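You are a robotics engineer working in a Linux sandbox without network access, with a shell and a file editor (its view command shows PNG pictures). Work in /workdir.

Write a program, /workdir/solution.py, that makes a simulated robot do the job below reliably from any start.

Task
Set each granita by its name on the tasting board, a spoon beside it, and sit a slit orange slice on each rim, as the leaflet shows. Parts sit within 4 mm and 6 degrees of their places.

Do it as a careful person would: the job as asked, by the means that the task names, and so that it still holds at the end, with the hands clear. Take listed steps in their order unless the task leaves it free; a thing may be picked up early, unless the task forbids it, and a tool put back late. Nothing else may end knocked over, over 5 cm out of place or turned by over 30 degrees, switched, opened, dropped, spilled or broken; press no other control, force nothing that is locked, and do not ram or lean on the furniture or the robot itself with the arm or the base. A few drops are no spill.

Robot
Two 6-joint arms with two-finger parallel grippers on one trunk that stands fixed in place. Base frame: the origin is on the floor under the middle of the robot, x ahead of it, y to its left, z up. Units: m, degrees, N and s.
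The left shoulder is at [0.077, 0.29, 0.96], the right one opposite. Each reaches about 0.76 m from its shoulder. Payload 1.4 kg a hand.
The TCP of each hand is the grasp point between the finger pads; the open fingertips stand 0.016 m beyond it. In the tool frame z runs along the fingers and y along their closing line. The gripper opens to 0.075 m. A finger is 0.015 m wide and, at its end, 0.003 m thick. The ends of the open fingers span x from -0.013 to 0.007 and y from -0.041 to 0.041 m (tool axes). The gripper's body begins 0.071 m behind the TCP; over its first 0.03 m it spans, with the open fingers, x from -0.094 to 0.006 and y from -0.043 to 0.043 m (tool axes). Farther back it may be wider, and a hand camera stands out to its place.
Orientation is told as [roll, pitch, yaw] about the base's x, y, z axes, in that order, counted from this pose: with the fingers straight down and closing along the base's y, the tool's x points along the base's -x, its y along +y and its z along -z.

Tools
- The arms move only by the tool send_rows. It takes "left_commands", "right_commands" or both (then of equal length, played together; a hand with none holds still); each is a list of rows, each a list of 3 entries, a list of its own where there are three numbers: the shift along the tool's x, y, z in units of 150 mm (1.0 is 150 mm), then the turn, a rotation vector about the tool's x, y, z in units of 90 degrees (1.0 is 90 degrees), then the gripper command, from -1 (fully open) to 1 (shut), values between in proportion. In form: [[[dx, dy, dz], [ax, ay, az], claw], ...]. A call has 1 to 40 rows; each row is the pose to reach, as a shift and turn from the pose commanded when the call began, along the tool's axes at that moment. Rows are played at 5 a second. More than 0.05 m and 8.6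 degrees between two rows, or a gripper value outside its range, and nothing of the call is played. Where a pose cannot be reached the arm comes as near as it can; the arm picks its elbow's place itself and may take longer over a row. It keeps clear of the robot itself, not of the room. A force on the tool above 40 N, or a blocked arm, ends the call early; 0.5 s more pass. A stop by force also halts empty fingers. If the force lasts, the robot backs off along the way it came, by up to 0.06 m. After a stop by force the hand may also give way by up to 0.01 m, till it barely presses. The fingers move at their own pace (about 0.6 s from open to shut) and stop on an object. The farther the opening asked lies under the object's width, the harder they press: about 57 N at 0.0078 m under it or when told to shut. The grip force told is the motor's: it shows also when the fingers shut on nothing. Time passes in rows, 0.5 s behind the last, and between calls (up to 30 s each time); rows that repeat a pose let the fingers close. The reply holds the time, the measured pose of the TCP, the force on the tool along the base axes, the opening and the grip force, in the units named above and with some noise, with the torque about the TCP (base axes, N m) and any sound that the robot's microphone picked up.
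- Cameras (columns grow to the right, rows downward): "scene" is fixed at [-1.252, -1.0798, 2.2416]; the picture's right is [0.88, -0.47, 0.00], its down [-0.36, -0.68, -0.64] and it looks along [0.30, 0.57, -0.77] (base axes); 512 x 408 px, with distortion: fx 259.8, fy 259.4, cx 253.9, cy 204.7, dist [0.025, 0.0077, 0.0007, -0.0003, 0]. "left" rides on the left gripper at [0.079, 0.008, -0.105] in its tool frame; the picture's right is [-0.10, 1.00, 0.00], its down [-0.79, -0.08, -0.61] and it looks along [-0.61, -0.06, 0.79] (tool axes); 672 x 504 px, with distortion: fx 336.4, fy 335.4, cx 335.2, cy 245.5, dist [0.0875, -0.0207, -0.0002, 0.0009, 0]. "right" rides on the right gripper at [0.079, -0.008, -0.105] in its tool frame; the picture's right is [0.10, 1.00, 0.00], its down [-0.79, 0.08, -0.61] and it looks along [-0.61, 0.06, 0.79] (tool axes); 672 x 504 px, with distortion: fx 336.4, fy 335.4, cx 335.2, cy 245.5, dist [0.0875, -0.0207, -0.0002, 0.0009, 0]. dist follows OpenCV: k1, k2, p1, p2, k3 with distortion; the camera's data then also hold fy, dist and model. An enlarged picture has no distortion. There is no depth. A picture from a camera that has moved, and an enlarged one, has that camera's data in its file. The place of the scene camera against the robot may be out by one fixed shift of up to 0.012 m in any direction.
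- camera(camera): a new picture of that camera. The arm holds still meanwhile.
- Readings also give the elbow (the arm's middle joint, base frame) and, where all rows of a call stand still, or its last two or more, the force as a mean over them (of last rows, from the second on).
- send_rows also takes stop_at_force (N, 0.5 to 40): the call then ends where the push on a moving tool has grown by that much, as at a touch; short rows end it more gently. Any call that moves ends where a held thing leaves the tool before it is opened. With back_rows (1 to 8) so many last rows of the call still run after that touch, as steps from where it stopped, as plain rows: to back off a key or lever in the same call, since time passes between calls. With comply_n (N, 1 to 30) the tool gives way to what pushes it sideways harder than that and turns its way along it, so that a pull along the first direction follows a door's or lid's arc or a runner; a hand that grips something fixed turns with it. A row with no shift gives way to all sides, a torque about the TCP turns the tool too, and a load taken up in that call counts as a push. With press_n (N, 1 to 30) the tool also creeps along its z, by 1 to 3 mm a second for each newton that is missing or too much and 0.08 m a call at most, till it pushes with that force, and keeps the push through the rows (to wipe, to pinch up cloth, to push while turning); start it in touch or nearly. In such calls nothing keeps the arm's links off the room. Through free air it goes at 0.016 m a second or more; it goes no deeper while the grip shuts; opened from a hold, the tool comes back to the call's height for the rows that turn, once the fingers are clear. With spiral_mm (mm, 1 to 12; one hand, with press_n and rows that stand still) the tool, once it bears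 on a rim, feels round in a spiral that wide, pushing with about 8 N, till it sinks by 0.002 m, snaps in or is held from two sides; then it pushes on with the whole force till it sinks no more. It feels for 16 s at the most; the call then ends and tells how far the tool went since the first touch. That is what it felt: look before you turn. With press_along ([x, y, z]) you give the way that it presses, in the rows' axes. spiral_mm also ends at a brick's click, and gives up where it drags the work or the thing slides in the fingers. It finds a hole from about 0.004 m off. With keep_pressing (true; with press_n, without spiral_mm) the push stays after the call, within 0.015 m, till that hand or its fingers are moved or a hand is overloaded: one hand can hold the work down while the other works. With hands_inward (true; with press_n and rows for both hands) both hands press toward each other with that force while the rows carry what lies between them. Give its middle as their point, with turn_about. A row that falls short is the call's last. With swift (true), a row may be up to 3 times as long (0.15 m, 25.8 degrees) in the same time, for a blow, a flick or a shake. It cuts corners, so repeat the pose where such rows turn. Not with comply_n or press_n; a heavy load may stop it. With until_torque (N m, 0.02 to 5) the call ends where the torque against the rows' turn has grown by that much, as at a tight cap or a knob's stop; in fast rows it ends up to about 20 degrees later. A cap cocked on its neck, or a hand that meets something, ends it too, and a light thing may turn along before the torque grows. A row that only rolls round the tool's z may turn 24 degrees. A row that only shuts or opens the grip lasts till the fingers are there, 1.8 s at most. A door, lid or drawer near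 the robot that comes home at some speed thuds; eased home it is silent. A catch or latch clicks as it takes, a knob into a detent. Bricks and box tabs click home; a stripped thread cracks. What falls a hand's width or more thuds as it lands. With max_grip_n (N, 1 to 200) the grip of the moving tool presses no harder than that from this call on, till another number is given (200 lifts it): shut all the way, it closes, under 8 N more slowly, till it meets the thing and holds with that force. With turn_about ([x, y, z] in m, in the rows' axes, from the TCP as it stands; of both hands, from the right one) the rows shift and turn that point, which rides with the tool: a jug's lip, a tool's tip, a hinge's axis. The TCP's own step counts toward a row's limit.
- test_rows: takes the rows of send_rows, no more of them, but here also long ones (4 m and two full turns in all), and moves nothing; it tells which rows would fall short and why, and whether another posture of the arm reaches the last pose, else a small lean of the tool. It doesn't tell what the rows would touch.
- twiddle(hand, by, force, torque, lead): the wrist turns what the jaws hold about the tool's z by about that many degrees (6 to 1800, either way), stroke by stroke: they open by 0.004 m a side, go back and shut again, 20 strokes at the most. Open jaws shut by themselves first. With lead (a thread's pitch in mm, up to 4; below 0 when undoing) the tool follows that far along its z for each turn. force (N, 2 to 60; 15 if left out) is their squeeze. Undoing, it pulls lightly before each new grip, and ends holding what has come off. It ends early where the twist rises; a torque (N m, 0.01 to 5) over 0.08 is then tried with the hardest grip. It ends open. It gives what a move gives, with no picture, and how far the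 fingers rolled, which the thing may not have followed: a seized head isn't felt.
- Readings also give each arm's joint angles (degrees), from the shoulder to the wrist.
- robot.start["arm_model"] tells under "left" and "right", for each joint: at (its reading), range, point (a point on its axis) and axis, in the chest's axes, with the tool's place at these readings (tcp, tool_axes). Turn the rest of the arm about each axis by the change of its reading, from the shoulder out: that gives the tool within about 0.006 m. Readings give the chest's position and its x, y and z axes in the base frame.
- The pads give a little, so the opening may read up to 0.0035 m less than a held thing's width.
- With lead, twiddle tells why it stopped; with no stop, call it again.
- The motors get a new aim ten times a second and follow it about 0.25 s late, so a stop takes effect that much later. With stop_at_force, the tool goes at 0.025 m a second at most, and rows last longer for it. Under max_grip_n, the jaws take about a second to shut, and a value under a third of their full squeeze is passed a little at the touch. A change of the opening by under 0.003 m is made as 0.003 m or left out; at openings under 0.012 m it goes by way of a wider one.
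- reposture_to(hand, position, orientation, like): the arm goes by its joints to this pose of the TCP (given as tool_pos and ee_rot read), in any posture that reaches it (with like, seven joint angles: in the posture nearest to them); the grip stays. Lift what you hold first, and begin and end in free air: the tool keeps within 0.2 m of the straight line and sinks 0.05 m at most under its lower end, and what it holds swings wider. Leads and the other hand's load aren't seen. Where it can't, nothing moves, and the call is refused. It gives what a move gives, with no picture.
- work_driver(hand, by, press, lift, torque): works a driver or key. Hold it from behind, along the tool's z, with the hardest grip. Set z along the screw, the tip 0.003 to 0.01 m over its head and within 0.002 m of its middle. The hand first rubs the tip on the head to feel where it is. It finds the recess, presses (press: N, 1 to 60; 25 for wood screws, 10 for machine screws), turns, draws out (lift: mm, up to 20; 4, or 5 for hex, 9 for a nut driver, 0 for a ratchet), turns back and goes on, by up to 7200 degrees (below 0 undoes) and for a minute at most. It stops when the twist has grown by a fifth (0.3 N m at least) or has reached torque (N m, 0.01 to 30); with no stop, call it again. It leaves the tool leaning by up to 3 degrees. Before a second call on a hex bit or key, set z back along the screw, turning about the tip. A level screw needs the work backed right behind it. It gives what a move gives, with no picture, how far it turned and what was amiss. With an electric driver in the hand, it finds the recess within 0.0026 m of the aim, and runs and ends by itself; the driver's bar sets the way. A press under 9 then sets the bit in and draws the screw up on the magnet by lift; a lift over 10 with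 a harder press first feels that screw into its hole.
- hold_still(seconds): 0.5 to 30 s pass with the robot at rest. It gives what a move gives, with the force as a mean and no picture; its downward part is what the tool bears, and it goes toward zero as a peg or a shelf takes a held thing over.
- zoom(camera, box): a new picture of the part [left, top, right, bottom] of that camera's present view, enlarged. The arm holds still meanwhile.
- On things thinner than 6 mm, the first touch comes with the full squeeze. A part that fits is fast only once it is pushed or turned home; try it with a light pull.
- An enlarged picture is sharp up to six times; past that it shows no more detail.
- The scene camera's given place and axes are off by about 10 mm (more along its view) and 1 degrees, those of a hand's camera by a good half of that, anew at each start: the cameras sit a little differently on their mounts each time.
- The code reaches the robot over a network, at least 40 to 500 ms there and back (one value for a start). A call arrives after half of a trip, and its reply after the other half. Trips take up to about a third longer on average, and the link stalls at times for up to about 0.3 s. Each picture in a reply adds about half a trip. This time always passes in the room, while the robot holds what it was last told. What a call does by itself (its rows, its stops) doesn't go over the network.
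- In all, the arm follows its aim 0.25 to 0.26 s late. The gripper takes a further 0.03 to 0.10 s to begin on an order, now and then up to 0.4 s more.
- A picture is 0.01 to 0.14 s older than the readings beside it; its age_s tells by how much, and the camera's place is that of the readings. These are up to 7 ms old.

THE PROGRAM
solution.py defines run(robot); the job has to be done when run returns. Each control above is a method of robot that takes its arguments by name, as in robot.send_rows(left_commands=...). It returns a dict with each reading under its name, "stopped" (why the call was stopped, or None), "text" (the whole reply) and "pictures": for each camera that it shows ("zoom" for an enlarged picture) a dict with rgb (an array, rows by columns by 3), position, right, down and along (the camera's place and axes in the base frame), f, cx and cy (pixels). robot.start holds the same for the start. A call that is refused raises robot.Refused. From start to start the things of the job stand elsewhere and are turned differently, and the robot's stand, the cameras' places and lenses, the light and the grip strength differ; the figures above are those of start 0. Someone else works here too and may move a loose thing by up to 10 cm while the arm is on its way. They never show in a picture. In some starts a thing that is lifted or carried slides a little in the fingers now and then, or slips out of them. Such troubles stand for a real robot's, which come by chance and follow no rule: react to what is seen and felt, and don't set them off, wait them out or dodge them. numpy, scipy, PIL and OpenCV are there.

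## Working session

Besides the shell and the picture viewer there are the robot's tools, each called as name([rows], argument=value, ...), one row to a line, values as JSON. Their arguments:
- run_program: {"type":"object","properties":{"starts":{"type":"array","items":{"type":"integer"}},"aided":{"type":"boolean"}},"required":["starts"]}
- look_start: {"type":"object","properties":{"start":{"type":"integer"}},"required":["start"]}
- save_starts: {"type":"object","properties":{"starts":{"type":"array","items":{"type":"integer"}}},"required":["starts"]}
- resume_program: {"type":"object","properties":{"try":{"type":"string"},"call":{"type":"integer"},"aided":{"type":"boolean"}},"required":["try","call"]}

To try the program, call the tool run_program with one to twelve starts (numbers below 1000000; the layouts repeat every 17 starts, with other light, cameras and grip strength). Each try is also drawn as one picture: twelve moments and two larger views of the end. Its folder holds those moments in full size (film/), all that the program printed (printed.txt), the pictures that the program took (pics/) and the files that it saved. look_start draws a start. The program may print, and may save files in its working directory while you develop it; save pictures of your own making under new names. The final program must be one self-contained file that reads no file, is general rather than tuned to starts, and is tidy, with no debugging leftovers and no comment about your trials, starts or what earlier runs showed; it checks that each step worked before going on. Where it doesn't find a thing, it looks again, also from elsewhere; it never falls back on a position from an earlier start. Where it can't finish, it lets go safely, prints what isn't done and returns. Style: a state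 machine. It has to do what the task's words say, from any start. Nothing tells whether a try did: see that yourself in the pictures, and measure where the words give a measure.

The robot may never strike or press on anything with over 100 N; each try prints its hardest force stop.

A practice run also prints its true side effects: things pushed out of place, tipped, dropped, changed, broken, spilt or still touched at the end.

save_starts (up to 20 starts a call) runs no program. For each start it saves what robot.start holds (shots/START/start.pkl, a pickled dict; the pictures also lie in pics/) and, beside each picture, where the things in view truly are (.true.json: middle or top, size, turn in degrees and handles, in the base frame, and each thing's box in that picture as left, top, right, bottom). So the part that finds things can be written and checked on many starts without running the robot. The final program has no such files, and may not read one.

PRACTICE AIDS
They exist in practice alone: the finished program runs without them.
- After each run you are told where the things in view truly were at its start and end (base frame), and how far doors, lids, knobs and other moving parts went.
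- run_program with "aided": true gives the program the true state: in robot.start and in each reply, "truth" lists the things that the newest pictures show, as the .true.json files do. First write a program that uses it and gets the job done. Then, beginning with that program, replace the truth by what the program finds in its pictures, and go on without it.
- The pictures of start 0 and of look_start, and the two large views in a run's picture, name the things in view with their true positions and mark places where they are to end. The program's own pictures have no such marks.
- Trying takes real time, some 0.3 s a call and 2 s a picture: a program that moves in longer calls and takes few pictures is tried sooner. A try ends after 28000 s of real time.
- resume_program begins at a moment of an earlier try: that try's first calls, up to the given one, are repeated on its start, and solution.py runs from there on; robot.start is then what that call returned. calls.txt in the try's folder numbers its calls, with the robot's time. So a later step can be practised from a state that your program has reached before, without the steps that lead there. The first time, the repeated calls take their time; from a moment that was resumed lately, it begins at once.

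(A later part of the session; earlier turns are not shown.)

```bash
cd /workdir && cat src/30_view.py src/40_shapes.py
```

```text
# ---------------------------------------------------------------- pictures

def sample(image, uv):
    """Bilinear values of an image at pixel positions of any array shape."""
    flat = np.asarray(uv, np.float32).reshape(-1, 2)
    padded = np.zeros((len(flat) // 1000 + 1) * 2000, np.float32).reshape(-1, 2)
    padded[:len(flat)] = flat
    values = cv2.remap(image, padded.reshape(-1, 1000, 2), None, cv2.INTER_LINEAR,
                       borderMode=cv2.BORDER_REPLICATE)
    return values.reshape((-1,) + image.shape[2:])[:len(flat)].reshape(uv.shape[:-1] + image.shape[2:])


def lens(picture, rays):
    """Pixels of points given in the camera's frame; far outside the picture if out of sight."""
    depth = np.maximum(rays[..., 2], 1e-4)
    x, y = rays[..., 0] / depth, rays[..., 1] / depth
    if "dist" in picture:
        k1, k2, p1, p2, k3 = picture["dist"]
        r2 = np.minimum(x * x + y * y, 2.0)
        x, y = np.clip(x, -3, 3), np.clip(y, -3, 3)
        k = 1 + r2 * (k1 + r2 * (k2 + r2 * k3))
        x, y = (x * k + 2 * p1 * x * y + p2 * (r2 + 2 * x * x),
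                y * k + p1 * (r2 + 2 * y * y) + 2 * p2 * x * y)
    return np.clip(np.stack([picture["cx"] + picture["f"] * x,
                             picture["cy"] + picture.get("fy", picture["f"]) * y], -1), -9e3, 9e3)


BLUR = {"edge": (0.6, 0.3), "outer": (0.6, 0.3), "hand": (0.6, 0.3), "wood": (2.5, 1.5), "lip": (0.7, 0.3), "peel": (0.9, 0.3)}


class View:
    """A hand camera's picture, with the arm's state at that moment."""

    def __init__(self, arm, picture):
        self.arm, self.picture = arm, picture
        self.read, self.lag, self.width = arm.read.copy(), arm.lag(), arm.width
        self.rgb = cv2.GaussianBlur(picture["rgb"].astype(np.float32), (0, 0), 0.7)
        self.free = np.zeros(self.rgb.shape[:2], np.uint8)
        self.free[4:-4, 4:-4] = 1
        self.slope = None

    def mask(self, pieces, margin=4):
        """Leave out of account what some convex pieces, given as points of the room, cover."""
        hidden, eye = np.zeros_like(self.free), inv(self.camera())
        for piece in pieces:
            rays = carry(eye, piece)
            if (rays[:, 2] > 0.01).any():
                cv2.fillConvexPoly(hidden, cv2.convexHull(lens(self.picture, rays[rays[:, 2] > 0.01]).astype(np.int32)), 1)
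        self.free &= 1 - cv2.dilate(hidden, np.ones((2 * margin + 1,) * 2))
        return self

    def mask_robot(self, margin=4):
        self.free[4:-4, 4:-4] = 1
        tool = self.camera() @ inv(self.arm.mount)
        return self.mask([carry(tool, piece) for piece in hand_pieces(self.width)] + [BEAM_TOP], margin)

    def peel(self):
        return peel_likeness(self.rgb)

    def grain(self):
        return grain(cv2.GaussianBlur(self.rgb, (0, 0), 0.7))

    def camera(self, error=0.0):
        return self.arm.tool(self.arm.true_joints(self.read, self.lag) + error) @ self.arm.mount

    def shows(self, rays):
        return (sample(self.free, lens(self.picture, rays)) > 0) & (rays[..., 2] > 0.02)

    def at(self, points, image=None):
        """The picture's values at points of the room, and which of them it shows."""
        rays = carry(inv(self.camera()), points)
        return sample(self.rgb if image is None else image, lens(self.picture, rays)), self.shows(rays)

    def across(self, kind, uv, normal, reach, scale):
        """Strength of an edge of this kind along each normal, where 1 is just about telling."""
        pad = 6 + int(2 * scale)
        spots = uv[:, None] + np.arange(-reach - pad, reach + pad + 1)[:, None] * normal[:, None]
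        if kind == "hand":
            return np.abs(np.sum(sample(self.slope, spots) * normal[:, None], axis=2))[:, pad:-pad] / 0.15
        along = normal[:, None, ::-1] * [-1.5, 1.5]
        rgb = sample(self.rgb, np.array([spots - along, spots, spots + along])).mean(axis=0)
        smooth = ndimage.gaussian_filter1d
        if kind == "wood":
            strength = -smooth(yellowness(rgb), 1.8, 1, order=1) / 0.015
        elif kind == "peel":
            strength = -smooth(orangeness(rgb), 1.2, 1, order=1) / 0.025
        else:
            strength = np.linalg.norm(smooth(np.sqrt(rgb + 5), 0.7, 1, order=1), axis=2) / 0.15
        if kind == "outer":
            strength = 3 * np.tanh(strength / 3) + 0.02 * strength
            beyond = np.max([np.roll(strength, -k, axis=1) for k in range(4, pad + 1)], axis=0)
            peaks = (strength > np.roll(strength, 1, axis=1)) & (strength >= np.roll(strength, -1, axis=1))
            strength = strength * ndimage.maximum_filter1d(peaks / np.maximum(1, 0.5 + beyond), 3, axis=1)
        if kind == "lip":
            half = max(1.3, 0.85 * scale)
            strength = np.sqrt(np.prod([ndimage.shift(strength, (0, s), order=1) for s in (half, -half)], axis=0))
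            strength = smooth(strength, 0.4 * half, 1)
        return strength[:, pad:-pad]


def yellowness(rgb):
    return (rgb[..., 1] - rgb[..., 2]) / (rgb[..., 1] + rgb[..., 2] + 12)


def orangeness(rgb):
    return (rgb[..., 0] - rgb[..., 2]) / (rgb[..., 0] + rgb[..., 2] + 12)


def floor_grid(x, y, z, step):
    """Points of a level grid; rows run along y and columns along x."""
    xs, ys = np.meshgrid(np.arange(*x, step), np.arange(*y, step))
    return np.dstack([xs, ys, np.full_like(xs, z)])


def summits(score, apart, least):
    """Cells of a map's local maxima above a level, highest first."""
    cells = np.argwhere((score == ndimage.maximum_filter(score, 2 * apart + 1)) & (score > least))
    return sorted(map(tuple, cells), key=lambda cell: -score[cell])


def strokes(corners, step):
    """Short strokes (pairs of points, m) spaced along a polyline that is given in mm."""
    corners = np.array(corners, float)
    along = np.r_[0, np.cumsum(np.linalg.norm(np.diff(corners, axis=0), axis=1))]
    count = max(1, round(along[-1] / step))
    at = (np.arange(count)[:, None] + [0.5, 0.52]) * along[-1] / count
    return np.stack([np.interp(at, along, c) for c in corners.T], -1) * MM


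def circle(radius, z, count=48, centre=(0, 0), span=(0, 360)):
    """Strokes along a level circle that is given in mm, anticlockwise."""
    a = np.radians(span[0] + (np.arange(count)[:, None] + [0.5, 0.52]) * (span[1] - span[0]) / count)
    return np.stack([centre[0] + radius * np.cos(a), centre[1] + radius * np.sin(a), z + 0 * a], -1) * MM


def rectangle(x, y, z):
    return strokes([(-x, -y, z), (x, -y, z), (x, y, z), (-x, y, z), (-x, -y, z)], 4)


def edge_peaks(strength, reach, count=4):
    """The strongest peaks in profiles across an outline: offsets in pixels and weights up to 1."""
    before, here, after = strength[:, :-2], strength[:, 1:-1], strength[:, 2:]
    middle = here.shape[1] // 2
    peak = (here > before) & (here >= after) & (np.abs(np.arange(here.shape[1]) - middle) <= reach[:, None])
    offset = np.arange(here.shape[1]) - middle + 0.5 * (after - before) / np.maximum(2 * here - before - after, 1e-6)
    height = np.where(peak, np.maximum(here, 0), 0)
    best = np.argsort(-height, axis=1)[:, :count]
    height = np.take_along_axis(height, best, 1)
    weight = height ** 2 / (height ** 2 + 1) * (0.6 + 0.4 * height / (height[:, :1] + 1e-9))
    return np.where(height > 0, np.take_along_axis(offset, best, 1), 1e3), weight


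def agree(J, offsets, weights, blur, x, scatter, tries):
    """The change of x that lays most strokes on a peak, annealed from several random starts."""
    changes = np.random.default_rng(0).normal(size=(tries, len(x))) * scatter
    changes[0] = 0
    widest = max(1.0, 0.5 * scatter * np.median(np.linalg.norm(J, axis=1) / blur))
    for width in list(np.geomspace(widest, 1.0, 7)) + [1.0, 1.0]:
        sigma = width * blur
        miss = offsets - (changes @ J.T)[:, :, None]
        likely = weights / (1 + (miss / sigma[:, None]) ** 2 / 4) ** 2
        pick = likely.argmax(axis=2)[:, :, None]
        miss, likely = np.take_along_axis(miss, pick, 2)[..., 0], np.take_along_axis(likely, pick, 2)[..., 0]
        weighted = (0.5 * likely / sigma ** 2)[:, None, :] * J.T
        knowledge = weighted @ J + np.eye(len(x))
        changes += np.linalg.solve(knowledge, weighted @ miss[..., None] - (x + changes)[..., None])[..., 0]
    best = np.argmax(likely.sum(axis=1) - 0.5 * np.sum((x + changes) ** 2, axis=1))
    return changes[best], knowledge[best], likely[best], miss[best]


Fit = collections.namedtuple("Fit", "x covariance match seen")


def snap(shape, place, views, spread, start=None, scatters=(1.0, 0.25, 0.0), tries=24):
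    """Fit a shape's outline to the edges in pictures.

    place(x, view) is the shape's pose in a camera's frame, spread the uncertainty of x (values
    or a matrix root), and shape(eye) gives (kind of edge, strokes) pairs as seen from a point.
    The result tells how well the visible strokes match, and what share of them is visible.
    """
    root = np.diag(spread) if np.ndim(spread) == 1 else spread
    x = np.zeros(root.shape[1]) if start is None else np.linalg.lstsq(root, start, rcond=None)[0]
    for scatter in scatters:
        parts, total = [], 0
        for view in views:
            T = place(root @ x, view)
            nudged = np.array([place(root @ (x + 0.01 * e), view) for e in np.eye(len(x))])
            for kind, lines in shape(inv(T)[:3, 3]):
                total += len(lines)
                lines = lines[view.shows(carry(T, lines[:, 0]))]
                if not len(lines):
                    continue
                uv = lens(view.picture, carry(T, lines))
                normal = unit(uv[:, 1] - uv[:, 0])[:, ::-1] * [-1, 1]
                moved = lens(view.picture, lines[:, 0] @ nudged[:, :3, :3].transpose(0, 2, 1) + nudged[:, None, :3, 3])
                J = np.sum((moved - uv[:, 0]) * normal, axis=2).T / 0.01
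                reach = np.minimum(2.5 * scatter * np.linalg.norm(J, axis=1), 70) + 4
                scale = view.picture["f"] * MM / carry(T, lines[:, 0])[:, 2]
                strength = view.across(kind, uv[:, 0], normal, int(reach.max()) + 1, scale.mean())
                parts.append((J, *edge_peaks(strength, reach), np.hypot(BLUR[kind][0], BLUR[kind][1] * scale)))
        if sum(len(part[0]) for part in parts) < 8:
            return Fit(root @ x, root @ root.T, 0.0, 0.0)
        change, knowledge, likely, _ = agree(*map(np.concatenate, zip(*parts)), x, scatter, tries if scatter else 1)
        x = x + change
    return Fit(root @ x, root @ np.linalg.solve(knowledge, root.T), likely.mean(), len(likely) / total)


# ---------------------------------------------------------------- shapes, in mm

TABLE = 0.75
BOARD_TOP = TABLE + 0.018
BEAM_TOP = floor_grid((-0.11, 0.18), (-0.435, 0.44), 0.867, 0.029).reshape(-1, 3)
FINGER_BACK = [(8.1, 2.06, 8.9), (8.1, 4.0, -2.1), (8.25, 6.24, -15.35), (8.4, 13.94, -34.1), (8.5, 22.9, -56.1)]
FINGER_EDGE = [(-8.9, -0.1, 8.9), (-14.8, -0.14, 2.75), (-26.85, 0.5, -11.1), (-49.8, 2.12, -36.1)]
FINGER_TIP = [(8.8, 0.24, 9.9), (8.5, 1.1, 10.15)]


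def hand_pieces(width):
    """Convex pieces of the gripper, as the hand's own camera sees it."""
    tip = FINGER_TIP + FINGER_BACK[:3] + FINGER_EDGE + [(8, 0, -15)]
    root = FINGER_BACK[2:] + FINGER_EDGE[2:] + [(8, 0, -15), (8.5, 28, -68), (-80, 2, -68)]
    pieces = [(np.array(part) * MM + [0, width / 2, 0]) * [1, side, 1] for part in (tip, root) for side in (1, -1)]
    return pieces + [np.array([(10, y, z) for y in (-50, 0, 50) for z in (-59, -85)]) * MM]


def open_fingers(eye):
    one = np.vstack([strokes(FINGER_BACK, 2), strokes(FINGER_EDGE, 3), strokes(FINGER_TIP, 0.3)]) + [0, OPEN / 2, 0]
    return [("hand", np.vstack([one, one * [1, -1, 1]]))]


PITCH, HOLLOW = 116, 4
RECESS, RECESS_RADIUS = (-198, 18), 29
SLOT, SLOT_SIZE = (-142, 0), (29, 126.8)
BOARD_CORNERS = np.array([(-245, -75, 0), (245, -75, 0), (245, 75, 0), (-245, 75, 0)])


def board_sides(eye):
    """The board's upper edges, and for each whether the side below it faces the eye."""
    for a, b in zip(BOARD_CORNERS, np.roll(BOARD_CORNERS, -1, axis=0)):
        yield strokes([a, b], 9), np.cross(b - a, UP) @ (eye / MM - a) > 0


def board_outline(eye):
    return [("wood", np.vstack([edge - facing * 0.018 * UP for edge, facing in board_sides(eye)]))]


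def hollow_rims():
    """Strokes round the recesses and slots, anticlockwise."""
    lines, (w, h) = [], np.array(SLOT_SIZE) / 2
    for k in range(4):
        x, y = SLOT[0] + k * PITCH, SLOT[1]
        lines.append(circle(RECESS_RADIUS, 0, 24, (RECESS[0] + k * PITCH, RECESS[1])))
        for s in (1, -1):
            lines += [strokes([(x + s * w, y - s * (h - 7), 0), (x + s * w, y + s * (h - 7), 0)], 12),
                      strokes([(x + s * 9, y + s * h, 0), (x - s * 9, y + s * h, 0)], 6)]
    return np.vstack(lines)


def board_edges(eye):
    rims = hollow_rims()
    inward = unit(np.cross(UP, rims[:, 1] - rims[:, 0]))
    walls = np.sum(inward * unit(eye - rims[:, 0]), axis=1) > 0.3
    lines = [rims[walls], rims[walls] - HOLLOW * MM * UP, rims[~walls][::2]]
    for edge, facing in board_sides(eye):
        lines += [edge] + [edge[::2] - 0.018 * UP] * int(facing)
    return [("edge", np.vstack(lines))]


# The spoon lies on z = 0 with its bowl toward +x: place, half width and height of its edge.
SPOON = np.array([(-59.3, 0, 1.5), (-57.5, 3.8, 1.9), (-53, 5.2, 2), (-45, 4.9, 3.1), (-30, 3.8, 4.7), (-15, 2.6, 6.1),
                  (0, 1.8, 7.2), (10, 1.8, 7.3), (17, 1.9, 5.6), (21, 3.6, 4.1), (25, 8.4, 4.3), (31, 11.7, 5.3),
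                  (38, 12.3, 6.7), (46, 11, 7.2), (53, 8.1, 7.2), (57.5, 4, 7.2), (58.9, 0, 7.4)])


def spoon_edges(eye):
    return [("edge", strokes(np.vstack([SPOON * [1, -1, 1], SPOON[-2::-1]]), 2.5))]


def rounded(lines, radius, eye):
    """The silhouette, to the right as the eye sees it, of a tube round some strokes."""
    return lines + radius * MM * unit(np.cross(lines[:, 1:] - lines[:, :1], eye - lines))


def unhidden(lines, eye, radius, low, high):
    """The strokes that an upright cylinder round the origin does not hide."""
    sight = lines[:, :1] / MM + unit(eye - lines[:, :1]) * np.arange(10, 120, 6)[:, None]
    inside = (np.hypot(sight[..., 0], sight[..., 1]) < radius) & (sight[..., 2] > low) & (sight[..., 2] < high)
    return lines[~inside.any(axis=1)]


RIM_RADIUS, RIM_HEIGHT, FOOT_RADIUS = 37, 86, 28


def glass_edges(eye):
    """The lip, and the silhouettes of bowl, stem and foot."""
    towards, far = bearing(eye), np.hypot(*eye[:2]) / MM + 1
    half = np.degrees(np.arccos(min(1, (31 + 0.08 * eye[2] / MM) / far)))
    bowl, base = [], [circle(FOOT_RADIUS, 1, 48)]
    if half > 50:
        bowl.append(rounded(circle(28.4, 41.9, 18, span=(towards - half, towards + half)), 6, eye))
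        for side in (1, -1):
            bowl.append(carry(rz(towards + side * half), strokes([(34.5, 0, 44), (37.5, 0, 83)][::side], 3.5)))
            base.append(carry(rz(towards + side * 88), strokes([(7, 0, 12), (7, 0, 32)][::side], 2)))
    return [("lip", unhidden(circle(RIM_RADIUS, RIM_HEIGHT - 1, 64), eye, 21, 70, 102)),
            ("outer", np.vstack(bowl + [unhidden(np.vstack(base), eye, 35, 38, 86)]))]


def slot_pose(k):
    return shift((SLOT[0] + k * PITCH) * MM, SLOT[1] * MM, -HOLLOW * MM) @ rz(90)


def recess_pose(k):
    return shift((RECESS[0] + k * PITCH) * MM, RECESS[1] * MM, -HOLLOW * MM)


# A slice's z is its normal and its slit opens toward -y.
SLICE_RADIUS, SLIT_END = 16, 3
ON_RIM = shift(-(RIM_RADIUS - 0.4) * MM, 0, (RIM_HEIGHT - SLIT_END) * MM) @ rx(90)


def on_rail(along):
    return shift(along * MM, 0, (34 - SLIT_END) * MM) @ rz(90) @ rx(90)


def slice_edges(eye):
    """The peel's silhouette, and the slit if a face is turned to the eye."""
    lines = circle(SLICE_RADIUS - 1, 0, 48, span=(-72, 252))
    lines = rounded(lines if eye[2] > 0 else lines[:, ::-1], 1, eye)
    lines[..., 2] += 0.5 * MM * np.sign(lines[:, :1, 2])
    if abs(unit(eye)[2]) > 0.7:
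        half = np.array([(-3.7, -15.3, 0), (-1.6, -10.5, 0), (-1.6, SLIT_END, 0)])
        slit = strokes(np.vstack([half, half[::-1] * [-1, 1, 1]]), 1.8)
        lines = np.vstack([lines, slit if eye[2] > 0 else slit[:, ::-1]])
    return [("peel", lines)]


def rail_edges(eye):
    return [("edge", np.vstack([rectangle(75, 22, 4), strokes([(-70, 0, 34), (70, 0, 34)], 6)]))]


def rest_edges(eye):
    ends = [strokes([(x, -50, 5), (x, 50, 5)], 4) for x in (-85, 85)]
    return [("edge", np.vstack(ends + [strokes([(-80, y, 14), (80, y, 14)], 6) for y in (-51, -41, 28, 51)]))]


EDGES = {"spoon": spoon_edges, "glass": glass_edges, "slice": slice_edges, "rail": rail_edges, "rest": rest_edges,
         "board": board_edges}
```

```bash
cd /workdir && cat src/50_calib.py src/60_locate.py
```

```text
# ---------------------------------------------------------------- finding the board, and calibrating on it

OFFSETS = np.array([0.7, 0.6, 0.6, 2.8, 2, 2.8])         # degrees by which the joints' readings may be out
JITTER = np.array([0.07, 0.05, 0.05, 0.08, 0.12, 0.1])   # degrees by which they stray from any model


def lock_board(place, view, spread):
    """Fit the board in one picture, both directly and by way of its wood-coloured silhouette."""
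    rough = snap(board_outline, place, [view], spread, scatters=(1, 0.5))
    return max(snap(board_edges, place, [view], spread, scatters=(0.7, 0.2, 0.05, 0)),
               snap(board_edges, place, [view], spread, rough.x, (0.1, 0.03, 0)), key=lambda fit: fit.match)


def spot_board(views, step=0.008):
    """Rough pose of the board: the board-sized wood-coloured patch whose edges fit best, or None."""
    grid = floor_grid((-0.2, 1.1), (-1.0, 1.0), BOARD_TOP, step)
    tint, seen = 0.0, 0.0
    for view in views:
        rgb, shown = view.at(grid)
        wood = np.interp(yellowness(rgb), [0.05, 0.25, 0.38, 0.45], [0, 1, 1, 0]) * (rgb[..., 0] > 1.05 * rgb[..., 1])
        tint, seen = tint + wood * shown, seen + shown
    tint = np.where(seen > 0, tint / np.maximum(seen, 1), 0.3).astype(np.float32)
    reachable = np.all([np.linalg.norm(grid - shoulder(hand), axis=2) < 0.92 for hand in SIDE], axis=0)
    window = floor_grid((-38 * step, 38.5 * step), (-38 * step, 38.5 * step), 0, step)
    yaws, scores = range(-160, -19, 4), []
    for yaw in yaws:
        beyond = (np.abs(carry(rz(-yaw), window)) - BOARD_CORNERS[2] * MM)[..., :2].max(axis=2)
        inside, round_it = beyond < 0, (beyond > 0.01) & (beyond < 0.045)
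        scores.append(cv2.filter2D(tint, -1, inside / inside.sum() - round_it / round_it.sum()) * reachable)
    for cell in summits(np.max(scores, axis=0), 8, 0.05)[:4]:
        guess = move(grid[cell]) @ rz(yaws[np.argmax(scores, axis=0)[cell]])

        def place(x, view):
            return inv(view.camera(x[:6]) @ move(x[9:] * MM)) @ guess @ twist([x[6], x[7], 0, 0, 0, x[8]])

        fits = [lock_board(place, view, np.r_[OFFSETS, 25, 20, 4, 5, 5, 5]) for view in views]
        fits = [fit.x for fit in fits if fit.match > 0.68 and fit.seen > 0.4]
        if fits:
            x = np.median(fits, axis=0)
            return guess @ twist([x[6], x[7], 0, 0, 0, x[8]])
    return None


def fit_mount(arm, views):
    """Place the camera on the hand by the fingers' outline, which all its pictures share."""
    tones = [np.sqrt(view.rgb.mean(axis=2) + 5) for view in views]
    common = View(arm, views[0].picture)
    common.slope = np.median([np.dstack([cv2.Sobel(t, -1, 1, 0), cv2.Sobel(t, -1, 0, 1)]) / 8 for t in tones], axis=0)
    told = arm.told_mounts[0]
    fit = snap(open_fingers, lambda x, view: inv(told @ twist(x)), [common], [5, 5, 8, 0.6, 0.6, 0.6],
               scatters=(1.3, 0.7, 0.2, 0), tries=40)
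    arm.mount = told @ twist(fit.x)
    for view in views:
        view.mask_robot()
    return fit


def calibrate(arms, views, board):
    """Estimate both arms' reading errors and the board's pose, taking in one picture after another."""
    own = np.r_[OFFSETS, 0.6, 0.6, 0.6, 0.5, 0.5, 0.2, 0.1, 0.05, 0.5, 3, 2, 2, 0.3, 0.3, 0.25, 0.15, 0.05]
    spread = np.r_[own, own, 25, 25, 4]
    x, mounts = np.zeros(len(spread)), {arm: arm.mount for arm in arms}

    def apply(x, arm):
        e = x[arms.index(arm) * len(own):]
        arm.offset, arm.gain, arm.droop = e[:6], e[6:12], e[14]
        arm.wind_up = WIND_UP + [e[12], 0, 0, 0, e[13], 0]
        arm.base = move(shoulder(arm.hand)) @ twist([*e[15:20], 0]) @ move(-shoulder(arm.hand))
        arm.mount = twist([0, 0, 0, *e[20:23]]) @ mounts[arm]
        return board @ twist([x[-3], x[-2], 0, 0, 0, x[-1]])

    def place(change, view):
        moved = apply(x + change[6:], view.arm)
        return inv(view.camera(change[:6])) @ moved

    matched = []
    for _ in range(2):
        covariance = np.diag(spread ** 2)
        trusted, matched = matched, []
        for view in trusted + [view for view in views if view not in trusted]:
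            root = linalg.block_diag(np.diag(JITTER), np.linalg.cholesky(covariance))
            if view in trusted:
                fit = snap(board_edges, place, [view], root, scatters=(0.03, 0))
            else:
                fit = lock_board(place, view, root)
            if fit.match > 0.68 and fit.seen > 0.25:
                x, covariance = x + fit.x[6:], fit.covariance[6:, 6:]
                matched.append(view)
    return [apply(x, arm) for arm in arms][0], matched


# ---------------------------------------------------------------- finding things

MIDDLE = {"spoon": 0.005, "glass": 0.06, "slice": 0.0, "rail": 0.015, "rest": 0.01, "board": 0.0}   # height of a thing's middle
FLAVOURS = {"passion fruit": (198, 172, 75), "raspberry": (150, 52, 65), "mint": (115, 165, 100), "coffee": (90, 62, 47)}


class Thing:
    def __init__(self, kind, pose, flavour=None):
        self.kind, self.pose, self.flavour = kind, pose, flavour

    def middle(self, pose=None):
        return carry(self.pose if pose is None else pose, MIDDLE[self.kind] * UP)


def locate(shape, guess, views, spread, wobble=0.15, **search):
    """Refine a thing's pose from several pictures; spread is in its own axes, in mm and degrees."""
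    eyes = {view: (k, inv(view.camera())) for k, view in enumerate(views)}

    def place(x, view):
        k, eye = eyes[view]
        return twist([0, 0, 0, x[6 + 2 * k], x[7 + 2 * k], 0]) @ eye @ guess @ twist(x)

    fit = snap(shape, place, views, np.r_[spread, np.full(2 * len(views), wobble if views[1:] else 1e-3)], **search)
    return guess @ twist(fit.x), fit


def witnesses(views, point, count=4):
    """The nearest views that show a point and most of what is round it, from well above."""
    near = point + circle(25, 0, 8)[:, 0]
    lines = {view: view.camera()[:3, 3] - point for view in views if view.at(near)[1].mean() > 0.7}
    ranked = sorted(lines, key=lambda view: np.linalg.norm(lines[view]))
    return [view for view in ranked if np.linalg.norm(lines[view]) < 0.62 and unit(lines[view])[2] > 0.35][:count]


def grain(rgb):
    """The direction of a picture's edges as doubled angles, in vectors that are longer the clearer the edge is."""
    dx, dy = (cv2.Sobel(np.sqrt(rgb + 5), -1, *axes) / 8 for axes in ((1, 0), (0, 1)))
    field = np.dstack([np.sum(dy * dy - dx * dx, axis=2), np.sum(-2 * dx * dy, axis=2)])
    return cv2.GaussianBlur(field / (np.sum(dx * dx + dy * dy, axis=2, keepdims=True) + 0.05), (0, 0), 0.8)


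def pattern(lines):
    """The grain that strokes would give, weighted so that no one direction outvotes the others."""
    angle = np.radians(bearing(lines[:, 1] - lines[:, 0]))
    weight = np.sum(np.cos(angle - angle[:, None]) ** 12, axis=1) ** -0.8
    return np.c_[np.cos(2 * angle), np.sin(2 * angle)] * (weight / weight.sum())[:, None]


def evidence(kind, pose, views):
    """How well the pictures' grain follows a thing's outline, where 0 is chance and 1 is perfect."""
    total = 0.0
    for view in views:
        T = inv(view.camera()) @ pose
        rays = carry(T, np.vstack([lines for _, lines in EDGES[kind](inv(T)[:3, 3])]))
        uv = lens(view.picture, rays)
        total += np.sum((sample(view.grain, uv[:, 0]) * pattern(uv))[view.shows(rays[:, 0])])
    return total / (len(views) + 0.3)


def warmth(rgb):
    """0 for the grey of steel or china, up to 1 for the colour of wood."""
    return np.float32(np.interp(orangeness(rgb), [0.06, 0.28], [0, 1]))


def sightings(view, search):
    """(score, pose) wherever the edges in a picture run along an outline that stands at some level."""
    x, y = view.camera()[:2, 3:] + [-0.45, 0.45]
    grid = floor_grid(x, y, search.level + search.outline[..., 2].mean(), search.step)
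    cells = np.argwhere(view.at(grid[::10, ::10])[1]) * 10
    if len(cells) < 20:
        return []
    grid = grid[cells[:, 0].min():cells[:, 0].max() + 10, cells[:, 1].min():cells[:, 1].max() + 10]
    rgb, shown = view.at(grid)
    field, warm, scores = grain(rgb) * shown[..., None], cv2.blur(warmth(rgb), (9, 9)), []
    for yaw in search.yaws:
        turned = carry(rz(yaw), search.outline)
        spots = np.round(turned[:, 0, 1::-1] / search.step).astype(int)
        size = np.abs(spots).max(axis=0)
        kernel = np.zeros((*(2 * size + 1), 2), np.float32)
        np.add.at(kernel, tuple((spots + size).T), pattern(turned))
        scores.append(sum(cv2.filter2D(field[..., k], -1, kernel[..., k], borderType=cv2.BORDER_CONSTANT) for k in (0, 1)))
        for spot in search.grey:
            scores[-1] -= 0.25 * np.roll(warm, -(carry(rz(yaw), spot)[1::-1] / search.step).astype(int), (0, 1))
    best, which = np.max(scores, axis=0), np.argmax(scores, axis=0)
    return [(best[cell], shift(*grid[cell][:2], search.level) @ rz(search.yaws[which[cell]]))
            for cell in summits(best, 8, 0.2)[:10]]


def flavour_at(pose, views):
    """The flavour whose colour a glass's heap has, or None."""
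    heap = carry(pose, np.vstack([circle(r, z, 12)[:, 0] for r, z in ((5, 98), (9, 94), (12, 88))]))
    seen = np.vstack([rgb[shown] for rgb, shown in (view.at(heap) for view in views)] + [[(1, 1, 1)]])
    angles = {name: np.linalg.norm(unit(np.median(seen, axis=0)) - unit(rgb)) for name, rgb in FLAVOURS.items()}
    return min(angles, key=angles.get) if min(angles.values()) < 0.16 else None


# Spread tells how far off a sighting may be, in mm and degrees; grey lists spots that have no colour.
Search = collections.namedtuple("Search", "outline level yaws step spread grey")
SEARCH = {
    "spoon": Search(spoon_edges(UP)[0][1], TABLE + 0.009, range(0, 360, 4), 0.0015, [4, 4, 7, 4, 6, 3], [(0.04, 0, 0.003)]),
    "glass": Search(circle(RIM_RADIUS, RIM_HEIGHT - 1, 100), TABLE + 0.005, [0], 0.0015, [5, 5, 8, 2, 2, 0.01], []),
    "rail": Search(rectangle(75, 22, 4), TABLE, range(0, 180, 3), 0.002, [3, 3, 1.5, 0.3, 0.3, 2], [(0, 0, 0.004)]),
    "rest": Search(rectangle(85, 53, 6), TABLE, range(0, 180, 3), 0.004, [4, 4, 1.5, 0.3, 0.3, 2], [(0, 0, 0.005)]),
}


def discover(kind, views, solids):
    """(evidence, thing) for the things of a kind that some pictures show outside the solids, the surest first."""
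    search, found, tried = SEARCH[kind], [], []
    for score, guess in sorted((s for view in views for s in sightings(view, search)), key=lambda s: -s[0]):
        middle = Thing(kind, guess).middle()
        if len(tried) > 28 or any(np.abs(gap(guess, T)).max() < 4.5 for T in tried) or distance(middle, solids) < -8:
            continue
        tried.append(guess)
        near = witnesses(views, middle)
        for turn in (0, 180) if kind == "rest" else (0,):
            pose, fit = locate(EDGES[kind], guess @ rz(turn), near, search.spread, 0.25)
            if fit.seen > 0.4 and np.abs(fit.x[:6] / search.spread).max() < 5:
                warm = sum(warmth(view.at(carry(pose, spot))[0]) for view in near for spot in search.grey) / len(near)
                found.append(((evidence(kind, pose, near) + fit.match) / 2 - 0.25 * warm,
                              Thing(kind, pose, flavour_at(pose, near) if kind == "glass" else None)))
    return distinct(found, 0.015)


def distinct(found, apart):
    kept = []
    for match, thing in sorted(found, key=lambda find: -find[0]):
        if all(np.linalg.norm(thing.middle() - other.middle()) > apart for _, other in kept):
            kept.append((match, thing))
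    return kept


def peel_likeness(rgb):
    hue = (rgb[..., 0] - rgb[..., 1]) / (rgb[..., 0] + rgb[..., 1] + 12)
    return np.float32(np.interp(orangeness(rgb), [0.35, 0.6], [0, 1]) * np.interp(hue, [0.09, 0.15, 0.42, 0.5], [0, 1, 1, 0]))


def disc_scores(poses, views):
    """How much more orange some slice-sized discs are within than round about, up to 1."""
    within = carry(poses, np.vstack([circle(14, 0, 16)[:, 0], circle(8, 0, 8)[:, 0]]))
    ring = carry(poses, circle(SLICE_RADIUS, 0, 16)[:, 0])
    scores = np.zeros(len(poses))
    for view in views:
        sight = view.camera()[:3, 3] - poses[:, None, :3, 3]
        outward = unit(np.cross(np.roll(ring, -1, axis=1) - np.roll(ring, 1, axis=1), sight))
        outward *= np.sign(np.sum(poses[:, None, :3, 2] * sight, axis=2, keepdims=True))
        scores += view.at(within, view.peel)[0].mean(axis=1) - view.at(ring + 0.004 * outward, view.peel)[0].mean(axis=1)
    return scores / max(1, len(views))


def orient_slice(centre, views):
    """The likeliest pose of a slice near a point."""
    tilt, yaw = combinations((20, 45, 70, 90), range(0, 360, 10))
    turns = np.concatenate([np.eye(4)[None], rz(yaw) @ rx(tilt)])
    poses = (move(centre + np.transpose(combinations(*[(-3 * MM, 0, 3 * MM)] * 3)))[:, None] @ turns).reshape(-1, 4, 4)
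    pose = poses[np.argmax(disc_scores(poses, views))]
    if abs(pose[2, 2]) > 0.5:
        turned = pose @ rz(np.arange(0, 360, 6))
        slit = carry(turned, strokes([(0, -5, 0), (0, -14, 0)], 1)[:, 0])
        pose = turned[np.argmin(sum(view.at(slit, view.peel)[0].mean(axis=1) for view in views))]
    return pose


def weigh_slice(guess, views):
    pose, fit = locate(slice_edges, guess, views, [3, 3, 3, 8, 8, 3], 0.25)
    return min(fit.match, disc_scores(pose[None], views)[0] + 0.2), Thing("slice", pose)


def slices_on(rail, views):
    """(match, thing) for the slices that hang on a rail's blade."""
    near = witnesses(views, rail.middle())
    poses = rail.pose @ on_rail(np.arange(-70, 71))
    return distinct([weigh_slice(poses[cell], near) for cell in summits(disc_scores(poses, near), 8, 0.2)], 0.012)


def discover_slices(views, solids, step=0.004):
    """(match, thing) for the slices, found where the orange patches of several pictures meet in space."""
    levels = TABLE + np.array([2, 10, 19, 31, 45, 80, 97]) * MM
    grid = np.array([floor_grid((-0.1, 0.95), (-0.85, 0.85), level, step) for level in levels])
    orange, seen = 0.0, 0.0
    for view in views:
        value, shown = view.at(grid, cv2.dilate(view.peel, np.ones((5, 5))))
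        orange, seen = orange + value * shown, seen + shown
    score = orange / (seen + 0.7)
    score[score > 0.1] *= distance(grid[score > 0.1], solids) > -3
    found = []
    for cell in summits(ndimage.gaussian_filter(score, (0, 0.8, 0.8)), 4, 0.3)[:24]:
        near = witnesses(views, grid[cell])
        if near[1:]:
            found.append(weigh_slice(orient_slice(grid[cell], near), near))
    return distinct(found, 0.012)


def read_names(board, views):
    """The flavour printed before each recess, told by the lettering's size, or None if it is unclear.

    PASSION FRUIT takes two lines; the others are as wide as they are long.
    """
    sizes = []
    for k in range(4):
        plate = board @ recess_pose(k) @ shift(0, -0.061, HOLLOW * MM)
        grid = carry(plate, floor_grid((-0.039, 0.039), (-0.02, 0.02), 0, 0.0005))
        tones = [rgb.sum(axis=2) for rgb, shown in (view.at(grid) for view in witnesses(views, plate[:3, 3], 9)) if shown.all()]
        if len(tones) < 2:
            return None
        tone = np.median([tone / (ndimage.grey_closing(tone, 15) + 1) for tone in tones], axis=0)
        rows, columns = np.nonzero(tone < (1 + np.percentile(tone, 3)) / 2)
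        sizes.append([np.ptp(np.percentile(spots, (3, 97))) for spots in (rows, columns)])
    heights, widths = np.transpose(sizes)
    order = np.argsort(np.where(heights == heights.max(), np.inf, widths))
    if heights.max() < 1.25 * np.sort(heights)[-2] or np.diff(widths[order[:3]]).min() < 4:
        return None
    return [sorted(FLAVOURS, key=len)[rank] for rank in np.argsort(order)]
```

```bash
cd /workdir && cat src/70_space.py src/75_plan.py
```

```text
# ---------------------------------------------------------------- free space

# A solid is (low corner, high corner) in mm: a box if these are x, y, z, a ring or disc if they are radius, z.
SOLIDS = {
    "spoon": [((-59, -5, 0), (-25, 5, 6)), ((-25, -3, 3), (22, 3, 8.5)), ((22, -12.3, 0), (59, 12.3, 8))],
    "glass": [((35.4, 70), (37.8, 86)), ((-9, 37), (36.3, 69)), ((-9, 69), (25, 78)), ((-9, 78), (20, 90)),
              ((-9, 78), (18.5, 96)), ((-9, 78), (16, 102)), ((-9, 78), (11, 107)), ((-9, 0), (8, 40)), ((-9, 0), (28, 4))],
    "slice": [((-9, -1.5), (16, 1.5))],
    "rail": [((-75, -22, 0), (75, 22, 4)), ((-70, -1, 0), (70, 1, 34))],
    "rest": [((-85, -52, 0), (85, 52, 5)), ((-80, 28, 0), (80, 51, 14)), ((-80, -51, 0), (80, -41, 14))],
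    "board": [((-245, -75, -18), (245, 75, -4)), ((-245, 63, -4), (245, 75, 0)), ((-245, -75, -4), (245, -63, 0))]
    + [((-243.5 + k * PITCH, -75, -4), (min(245, -156.5 + k * PITCH), 75, 0)) for k in range(5)],
    "leaflet": [((-290, 0, 0), (290, 200, 290))],
    "robot": [((-120, -435, 0), (172, 435, 867)), ((-120, -80, 0), (60, 80, 1700)),
              ((0, 245, 0), (115, 355, 1000)), ((0, -355, 0), (115, -245, 1000))],
    "parked": [((-140, -50, 0), (290, 50, 390))],
}
SKYLINE = TABLE + 0.125   # nothing that stands on the table is taller


@functools.cache
def hull(kind):
    """Points on a kind of thing that span its solids."""
    return np.vstack([np.array(list(itertools.product(*zip(low, high)))) * MM if len(low) == 3 else
                      np.vstack([circle(high[0], z, 14)[:, 0] for z in (low[1], high[1])]) for low, high in SOLIDS[kind]])


def distance(points, things, floor=TABLE):
    """Distance in mm from each point to the table or the nearest of the things."""
    flat = points.reshape(-1, 3)
    least = (flat[:, 2] - floor) / MM
    for thing in things:
        size = np.linalg.norm(hull(thing.kind), axis=1).max()
        near = np.flatnonzero(np.sum((flat - thing.pose[:3, 3]) ** 2, axis=1) < (size + 0.075) ** 2)
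        local = carry(inv(thing.pose), flat[near]) / MM
        if len(SOLIDS[thing.kind][0][0]) == 2:
            local = np.c_[np.hypot(local[:, 0], local[:, 1]), local[:, 2]]
        for low, high in SOLIDS[thing.kind] * bool(len(near)):
            out = np.maximum(low - local, local - high)
            least[near] = np.minimum(least[near], np.linalg.norm(np.maximum(out, 0), axis=1) + np.minimum(out.max(axis=1), 0))
    return least.reshape(points.shape[:-1])


def hand_balls(width):
    """Balls (x, y, z, radius in mm) that cover the hand, with more room the farther from the fingertips."""
    balls = []
    for z, count in ((9, 4), (4, 4), (-2, 4), (-9, 5), (-17, 5), (-27, 5), (-38, 5), (-50, 5), (-63, 5)):
        r = np.interp(-z, [-9, 2, 15, 34, 63], [1, 2, 3.1, 7, 13])
        for x in np.linspace(8.3 - r, -6 + 0.9 * (z - 9) + r, count):
            balls += [(x, side * (width / MM / 2 + r), z, r + max(0, -z - 9) * 0.08) for side in (1, -1)]
    balls += [(x, y, -82, 22) for x in (-10, -44, -78) for y in (-34, 0, 34)]
    balls += [(-44, 0, -120, 40), (-44, 0, -166, 50), (76, 0, -122, 26), (42, 0, -130, 14), (12, 0, -130, 14)]
    return np.array(balls)


def clearance(arm, q, width, things, load=None):
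    """Least room in mm that hand, arm and load (points in tool axes) have in each posture."""
    balls = hand_balls(width)
    if load is not None:
        balls = np.vstack([balls, np.c_[load / MM, np.zeros(len(load))]])
    elbow, end = (link[:, None, :3, 3] for link in links(arm.hand, q)[:2])
    forearm = elbow + (end - elbow) * np.linspace(0, 1, 4)[:, None]
    points = np.concatenate([carry(arm.tool(q), balls[:, :3] * MM), forearm], axis=1)
    return (distance(points, things) - np.r_[balls[:, 3], 55, 45, 45, 50]).min(axis=1)


def line_of_sight(arm, q, point, things, beyond):
    """Least room in mm round the camera's line to a point, from so far off that point."""
    eyes = (arm.tool(q) @ arm.mount)[:, :3, 3]
    return distance(np.linspace(point + beyond * unit(eyes - point), eyes, 22), things, 0).min(axis=0)


def strain(arm, q):
    """How awkward postures are: near the joints' ends, nearly stretched or with the wrist twisted."""
    spare = arm.spare(q)
    cost = np.sum(np.maximum(0, 1 - spare / [15, 15, 25, 14, 18, 14]) ** 2 * [3, 3, 8, 3, 3, 3], axis=-1)
    cost += np.sum((q[..., 4:] / 150) ** 2, axis=-1)
    return np.where(spare.min(axis=-1) > 1.5, cost + 3 * np.maximum(0, 4 - spare.min(axis=-1)), np.inf)


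def stations(arm, q, level=False):
    """A posture, and others that are raised from it and drawn back toward the shoulder, the lowest first."""
    T = arm.tool(q)
    back = unit((shoulder(arm.hand) - T[:3, 3]) * [1, 1, 0])
    rise, pull = np.array([(15, 0), (15, 70), (35, 10), (35, 70), (35, 130), (80, 25), (80, 90), (130, 45), (130, 110)]).T * MM
    raised = arm.solve(move(rise[:, None] * UP + pull[:, None] * back) @ T)
    raised = np.vstack([raised] + [q - [0, lift, -0.5 * lift, 0.3 * lift, 0, 0] for lift in (12, 25) if not level])
    return [q] + list(raised[strain(arm, raised) < 12])


def route(arm, goal, things, room, load=None, level=False):
    """Postures that lead to a goal posture with so much room; level keeps a load upright.

    A loaded hand takes the shortest way. An empty one keeps over the skyline where it can.
    """
    def leg(a, b):
        return arm.line(arm.tool(a), arm.tool(b)) if level else np.linspace(a, b, int(length(a, b) / 12) + 2)[1:]

    def length(a, b):
        return np.linalg.norm((a - b) * [10, 9, 6, 4, 3, 2])

    def keeps(values, wanted, gone, slope):
        ramps = np.minimum(values[0] + slope * gone, values[-1] + slope * (gone[-1] - gone))
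        return (values >= np.minimum(wanted, ramps - 1.5)).all()

    start = arm.joints()
    options = sorted(itertools.product(stations(arm, start, level), stations(arm, goal, level)),
                     key=lambda via: 1.2 * length(start, via[0]) + length(*via) + 1.2 * length(via[1], goal))
    for high, wanted in [(True, room)] * (load is None) + [(False, room), (False, room / 2)]:
        for first, second in options:
            knots = np.vstack([start, leg(start, first), leg(first, second), leg(second, goal)])
            tips = arm.tool(knots)[:, :3, 3] / MM
            gone = np.r_[0, np.cumsum(np.linalg.norm(np.diff(tips, axis=0), axis=1))]
            if (keeps(arm.spare(knots).min(axis=1), 2, gone, 0) and np.abs(np.diff(knots, axis=0)).max() < 25
                    and keeps(tips[:, 2], high * SKYLINE / MM, gone, 0.5)
                    and keeps(clearance(arm, knots, arm.width, things, load), wanted, gone, 0.15)):
                return knots[1:]
    raise Setback(f"the {arm.hand} arm has no free way")


def viewpoint(arm, at, things, reach=0.26, elevation=60, heading=None, roll=None, floor=TABLE):
    """The posture for seeing a point clear of the fingers that is nearest to the wishes given, or None."""
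    headings, elevations, rolls, scales = combinations(
        range(-165, 166, 15), range(15, 91, 7), range(-110, 111, 22), (0.85, 1, 1.2, 1.5, 1.9))
    tools = (move(at) @ rz(headings) @ ry(elevations - 90) @ rz(rolls) @ shift(0, 0, reach * scales)
             @ ry(17) @ DOWN @ move(-arm.mount[:3, 3]))
    q = arm.solve(tools)
    cost = np.abs(elevations - elevation) / 10 + 6 * np.abs(np.log(scales)) + np.abs(q - arm.joints()).max(axis=1) / 120
    cost += np.abs(q[:, 4]) / 100 + (np.abs(rolls) / 100 if roll is None else np.abs(rolls - roll) / 15)
    cost += 2 * strain(arm, q) + (0 if heading is None else np.abs(wrap(headings - heading)) / 15)
    order = np.argsort(cost)[:min(600, np.isfinite(cost).sum())]
    for k in range(0, len(order), 50):
        batch = q[order[k:k + 50]]
        balls = hand_balls(arm.width) * MM
        lowest = (carry(arm.tool(batch), balls[:, :3])[..., 2] - balls[:, 3]).min(axis=1)
        free = (lowest > floor) & (clearance(arm, batch, arm.width, things) > 24)
        free &= line_of_sight(arm, batch, at, things, 0.065) > 10
        if free.any():
            return batch[free][0]
    return None


# ---------------------------------------------------------------- choosing grips and the order of work

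# Poses are those of the tool in a thing's frame, turns are the thing's symmetries, opening is the fingers'
# gap beside it, lift is how far it is raised and approach from how far the empty fingers come.
Grips = collections.namedtuple("Grips", "poses costs turns opening lift approach")


def fingertip(tilt):
    """The tool tilted toward +x, with the lower corner of its fingertips at the origin."""
    return ry(-tilt) @ DOWN @ shift(np.interp(tilt, [-10, 10], [0.004, -0.008]), 0, -0.010)


def spoon_grips():
    """Across the handle's arch, from either end."""
    along, heading, tilt, lean, depth = combinations((-32, -20, -8, 2), (0, 180), range(-30, 61, 6), (-10, 0, 10), (4.2, 2.6))
    poses = shift(along * MM, 0, 0.006) @ rz(heading) @ rx(lean) @ shift(0, 0, -depth * MM) @ fingertip(tilt)
    costs = ((along + 5) / 16) ** 2 + np.abs(lean) / 5 + np.maximum(0, tilt - 40) / 15 + np.maximum(0, 20 - tilt) / 40
    return Grips(poses, costs + 1.5 * (4.2 - depth), np.eye(4)[None], 0.016, 0.02, 0.02)


def glass_grips():
    """A pinch on the wall at either side, between the rim and the granita."""
    side, tilt = combinations((1, -1), range(10, 76, 5))
    poses = shift(0, side * RIM_RADIUS * MM, RIM_HEIGHT * MM) @ rx(-4 * side) @ shift(0, 0, -0.013) @ fingertip(tilt)
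    return Grips(poses, np.abs(tilt - 35) / 20, rz(np.arange(0, 360, 8)), 0.014, 0.026, 0.03)


def slice_grips():
    """Across the peel, leaning out from the glass so that the inner finger stays above the granita.

    The second set reaches down the peel of a slice that lies flat.
    """
    heading, lean, tilt = combinations((90, -90), (37, 40, 43, 46, 50, 55, 62), range(-30, 91, 5))
    upright = rx(-90) @ ry(-lean) @ rz(heading) @ shift(0, 0, -0.004) @ fingertip(tilt)
    costs = np.abs(lean - 50) / 25 + np.abs(tilt - 25) / 40
    heading, tilt = combinations((-150, -140, -130, 30, 40, 50), range(0, 51, 10))
    flat = rz(heading) @ shift(0, 0, -0.0017) @ fingertip(tilt)
    return Grips(np.concatenate([upright, flat]), np.r_[costs, 5 + tilt / 25], ry(np.array([0, 180])), 0.036, 0.028, 0.02)


GRIPS = {"spoon": spoon_grips(), "glass": glass_grips(), "slice": slice_grips()}


def backed_off(tools, by):
    """Tool poses moved as nearly upward as the fingers can go without crossing what is between them."""
    closing = tools[..., :3, 1]
    return move(by * unit(UP - closing * closing[..., 2:])) @ tools


def grip_costs(arm, grips, pose, things):
    """For each grip, what it costs at a thing's pose, and with which of the thing's symmetries."""
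    tools = (pose @ grips.turns)[None] @ grips.poses[:, None]
    q = arm.solve(np.array([tools, backed_off(tools, grips.approach), shift(0, 0, grips.lift) @ tools]))
    costs = strain(arm, q).max(axis=0)
    room = np.where(np.isfinite(costs), 99.0, -9.0)
    for level in q:
        left = room > -2
        room[left] = np.minimum(room[left], clearance(arm, level[left], grips.opening, things))
    left = room > -2
    costs = np.where(left, costs + 3 * np.exp(-room / 2), np.inf)
    costs[left] += 2.5 * (line_of_sight(arm, q[1][left], tools[left][:, :3, 3], things, 0.025) < 1)
    return costs.min(axis=1), grips.turns[costs.argmin(axis=1)]


class Place:
    """Where a thing can rest on a support."""

    def __init__(self, kind, support, local, flavour=None):
        self.kind, self.support, self.local, self.flavour = kind, support, local, flavour

    def pose(self):
        return self.support.pose @ self.local

    def blockers(self, things):
        points = carry(self.pose(), np.vstack([hull(self.kind), hull(self.kind) / 2]))
        return [thing for thing in things if thing.kind == self.kind and distance(points, [thing], 0).min() < 4]


REGRIP = 7.0    # what it costs to set a thing down on the way
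LATER = 60.0    # what it costs to leave a thing for which there is no way as yet


def next_move(arms, loose, places, berths, things, whim):
    """The thing to move, the place to take it to and the arm to do it, or None.

    The place is a berth if the thing cannot get to its own in one grip. The choice looks ahead, so that
    the rest can be placed too. Whim gives a random cost to each grip of a thing that has given trouble.
    """
    grips, stops = GRIPS[loose[0].kind], places + berths

    def table(pose, but):
        others = [thing for thing in things if thing not in but]
        return np.array([grip_costs(arm, grips, pose, others)[0] + grips.costs / 2 for arm in arms])

    blockers = [stop.blockers(things) for stop in stops]
    ends = np.array([table(stop.pose(), but) for stop, but in zip(stops, blockers)])
    now = np.array([(table(thing.pose, [thing]) + whim(thing) + ends).min(axis=2) for thing in loose])
    later = np.array([(table(thing.pose, loose) + ends).min(axis=(1, 2)) for thing in loose])
    now[np.array([[but not in ([], [thing]) for but in blockers] for thing in loose])] = np.inf
    hops = np.array([(end + ends).min(axis=(1, 2)) + REGRIP for end in ends])
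    misfit = np.array([[0 if thing.flavour == place.flavour else np.inf for place in places] for thing in loose])

    def onward(filled):
        """Cost from each stop to each place, by way of stops that are free."""
        taken = [Thing(place.kind, place.pose()) for place in filled]
        free = np.array([not but and not stop.blockers(taken) for stop, but in zip(stops, blockers)])
        return csgraph.shortest_path(np.where(free[:, None], hops, np.inf))[:, :len(places)]

    first, options = now[..., None] + onward([])[:, None], []
    for k, place in enumerate(places):
        rest = np.minimum((later[..., None] + onward([place])).min(axis=1) + misfit, LATER)
        for i, thing in enumerate(loose):
            others = np.delete(np.delete(rest, i, axis=0), k, axis=1)
            stop, arm = np.unravel_index(first[i, ..., k].argmin(), now.shape[1:])
            total = first[i, stop, arm, k] + misfit[i, k] + others[optimize.linear_sum_assignment(others)].sum()
            options.append((total, thing, stops[stop], arms[arm]))
    best = min(options, key=lambda option: option[0])
    return best[1:] if np.isfinite(best[0]) else None
```

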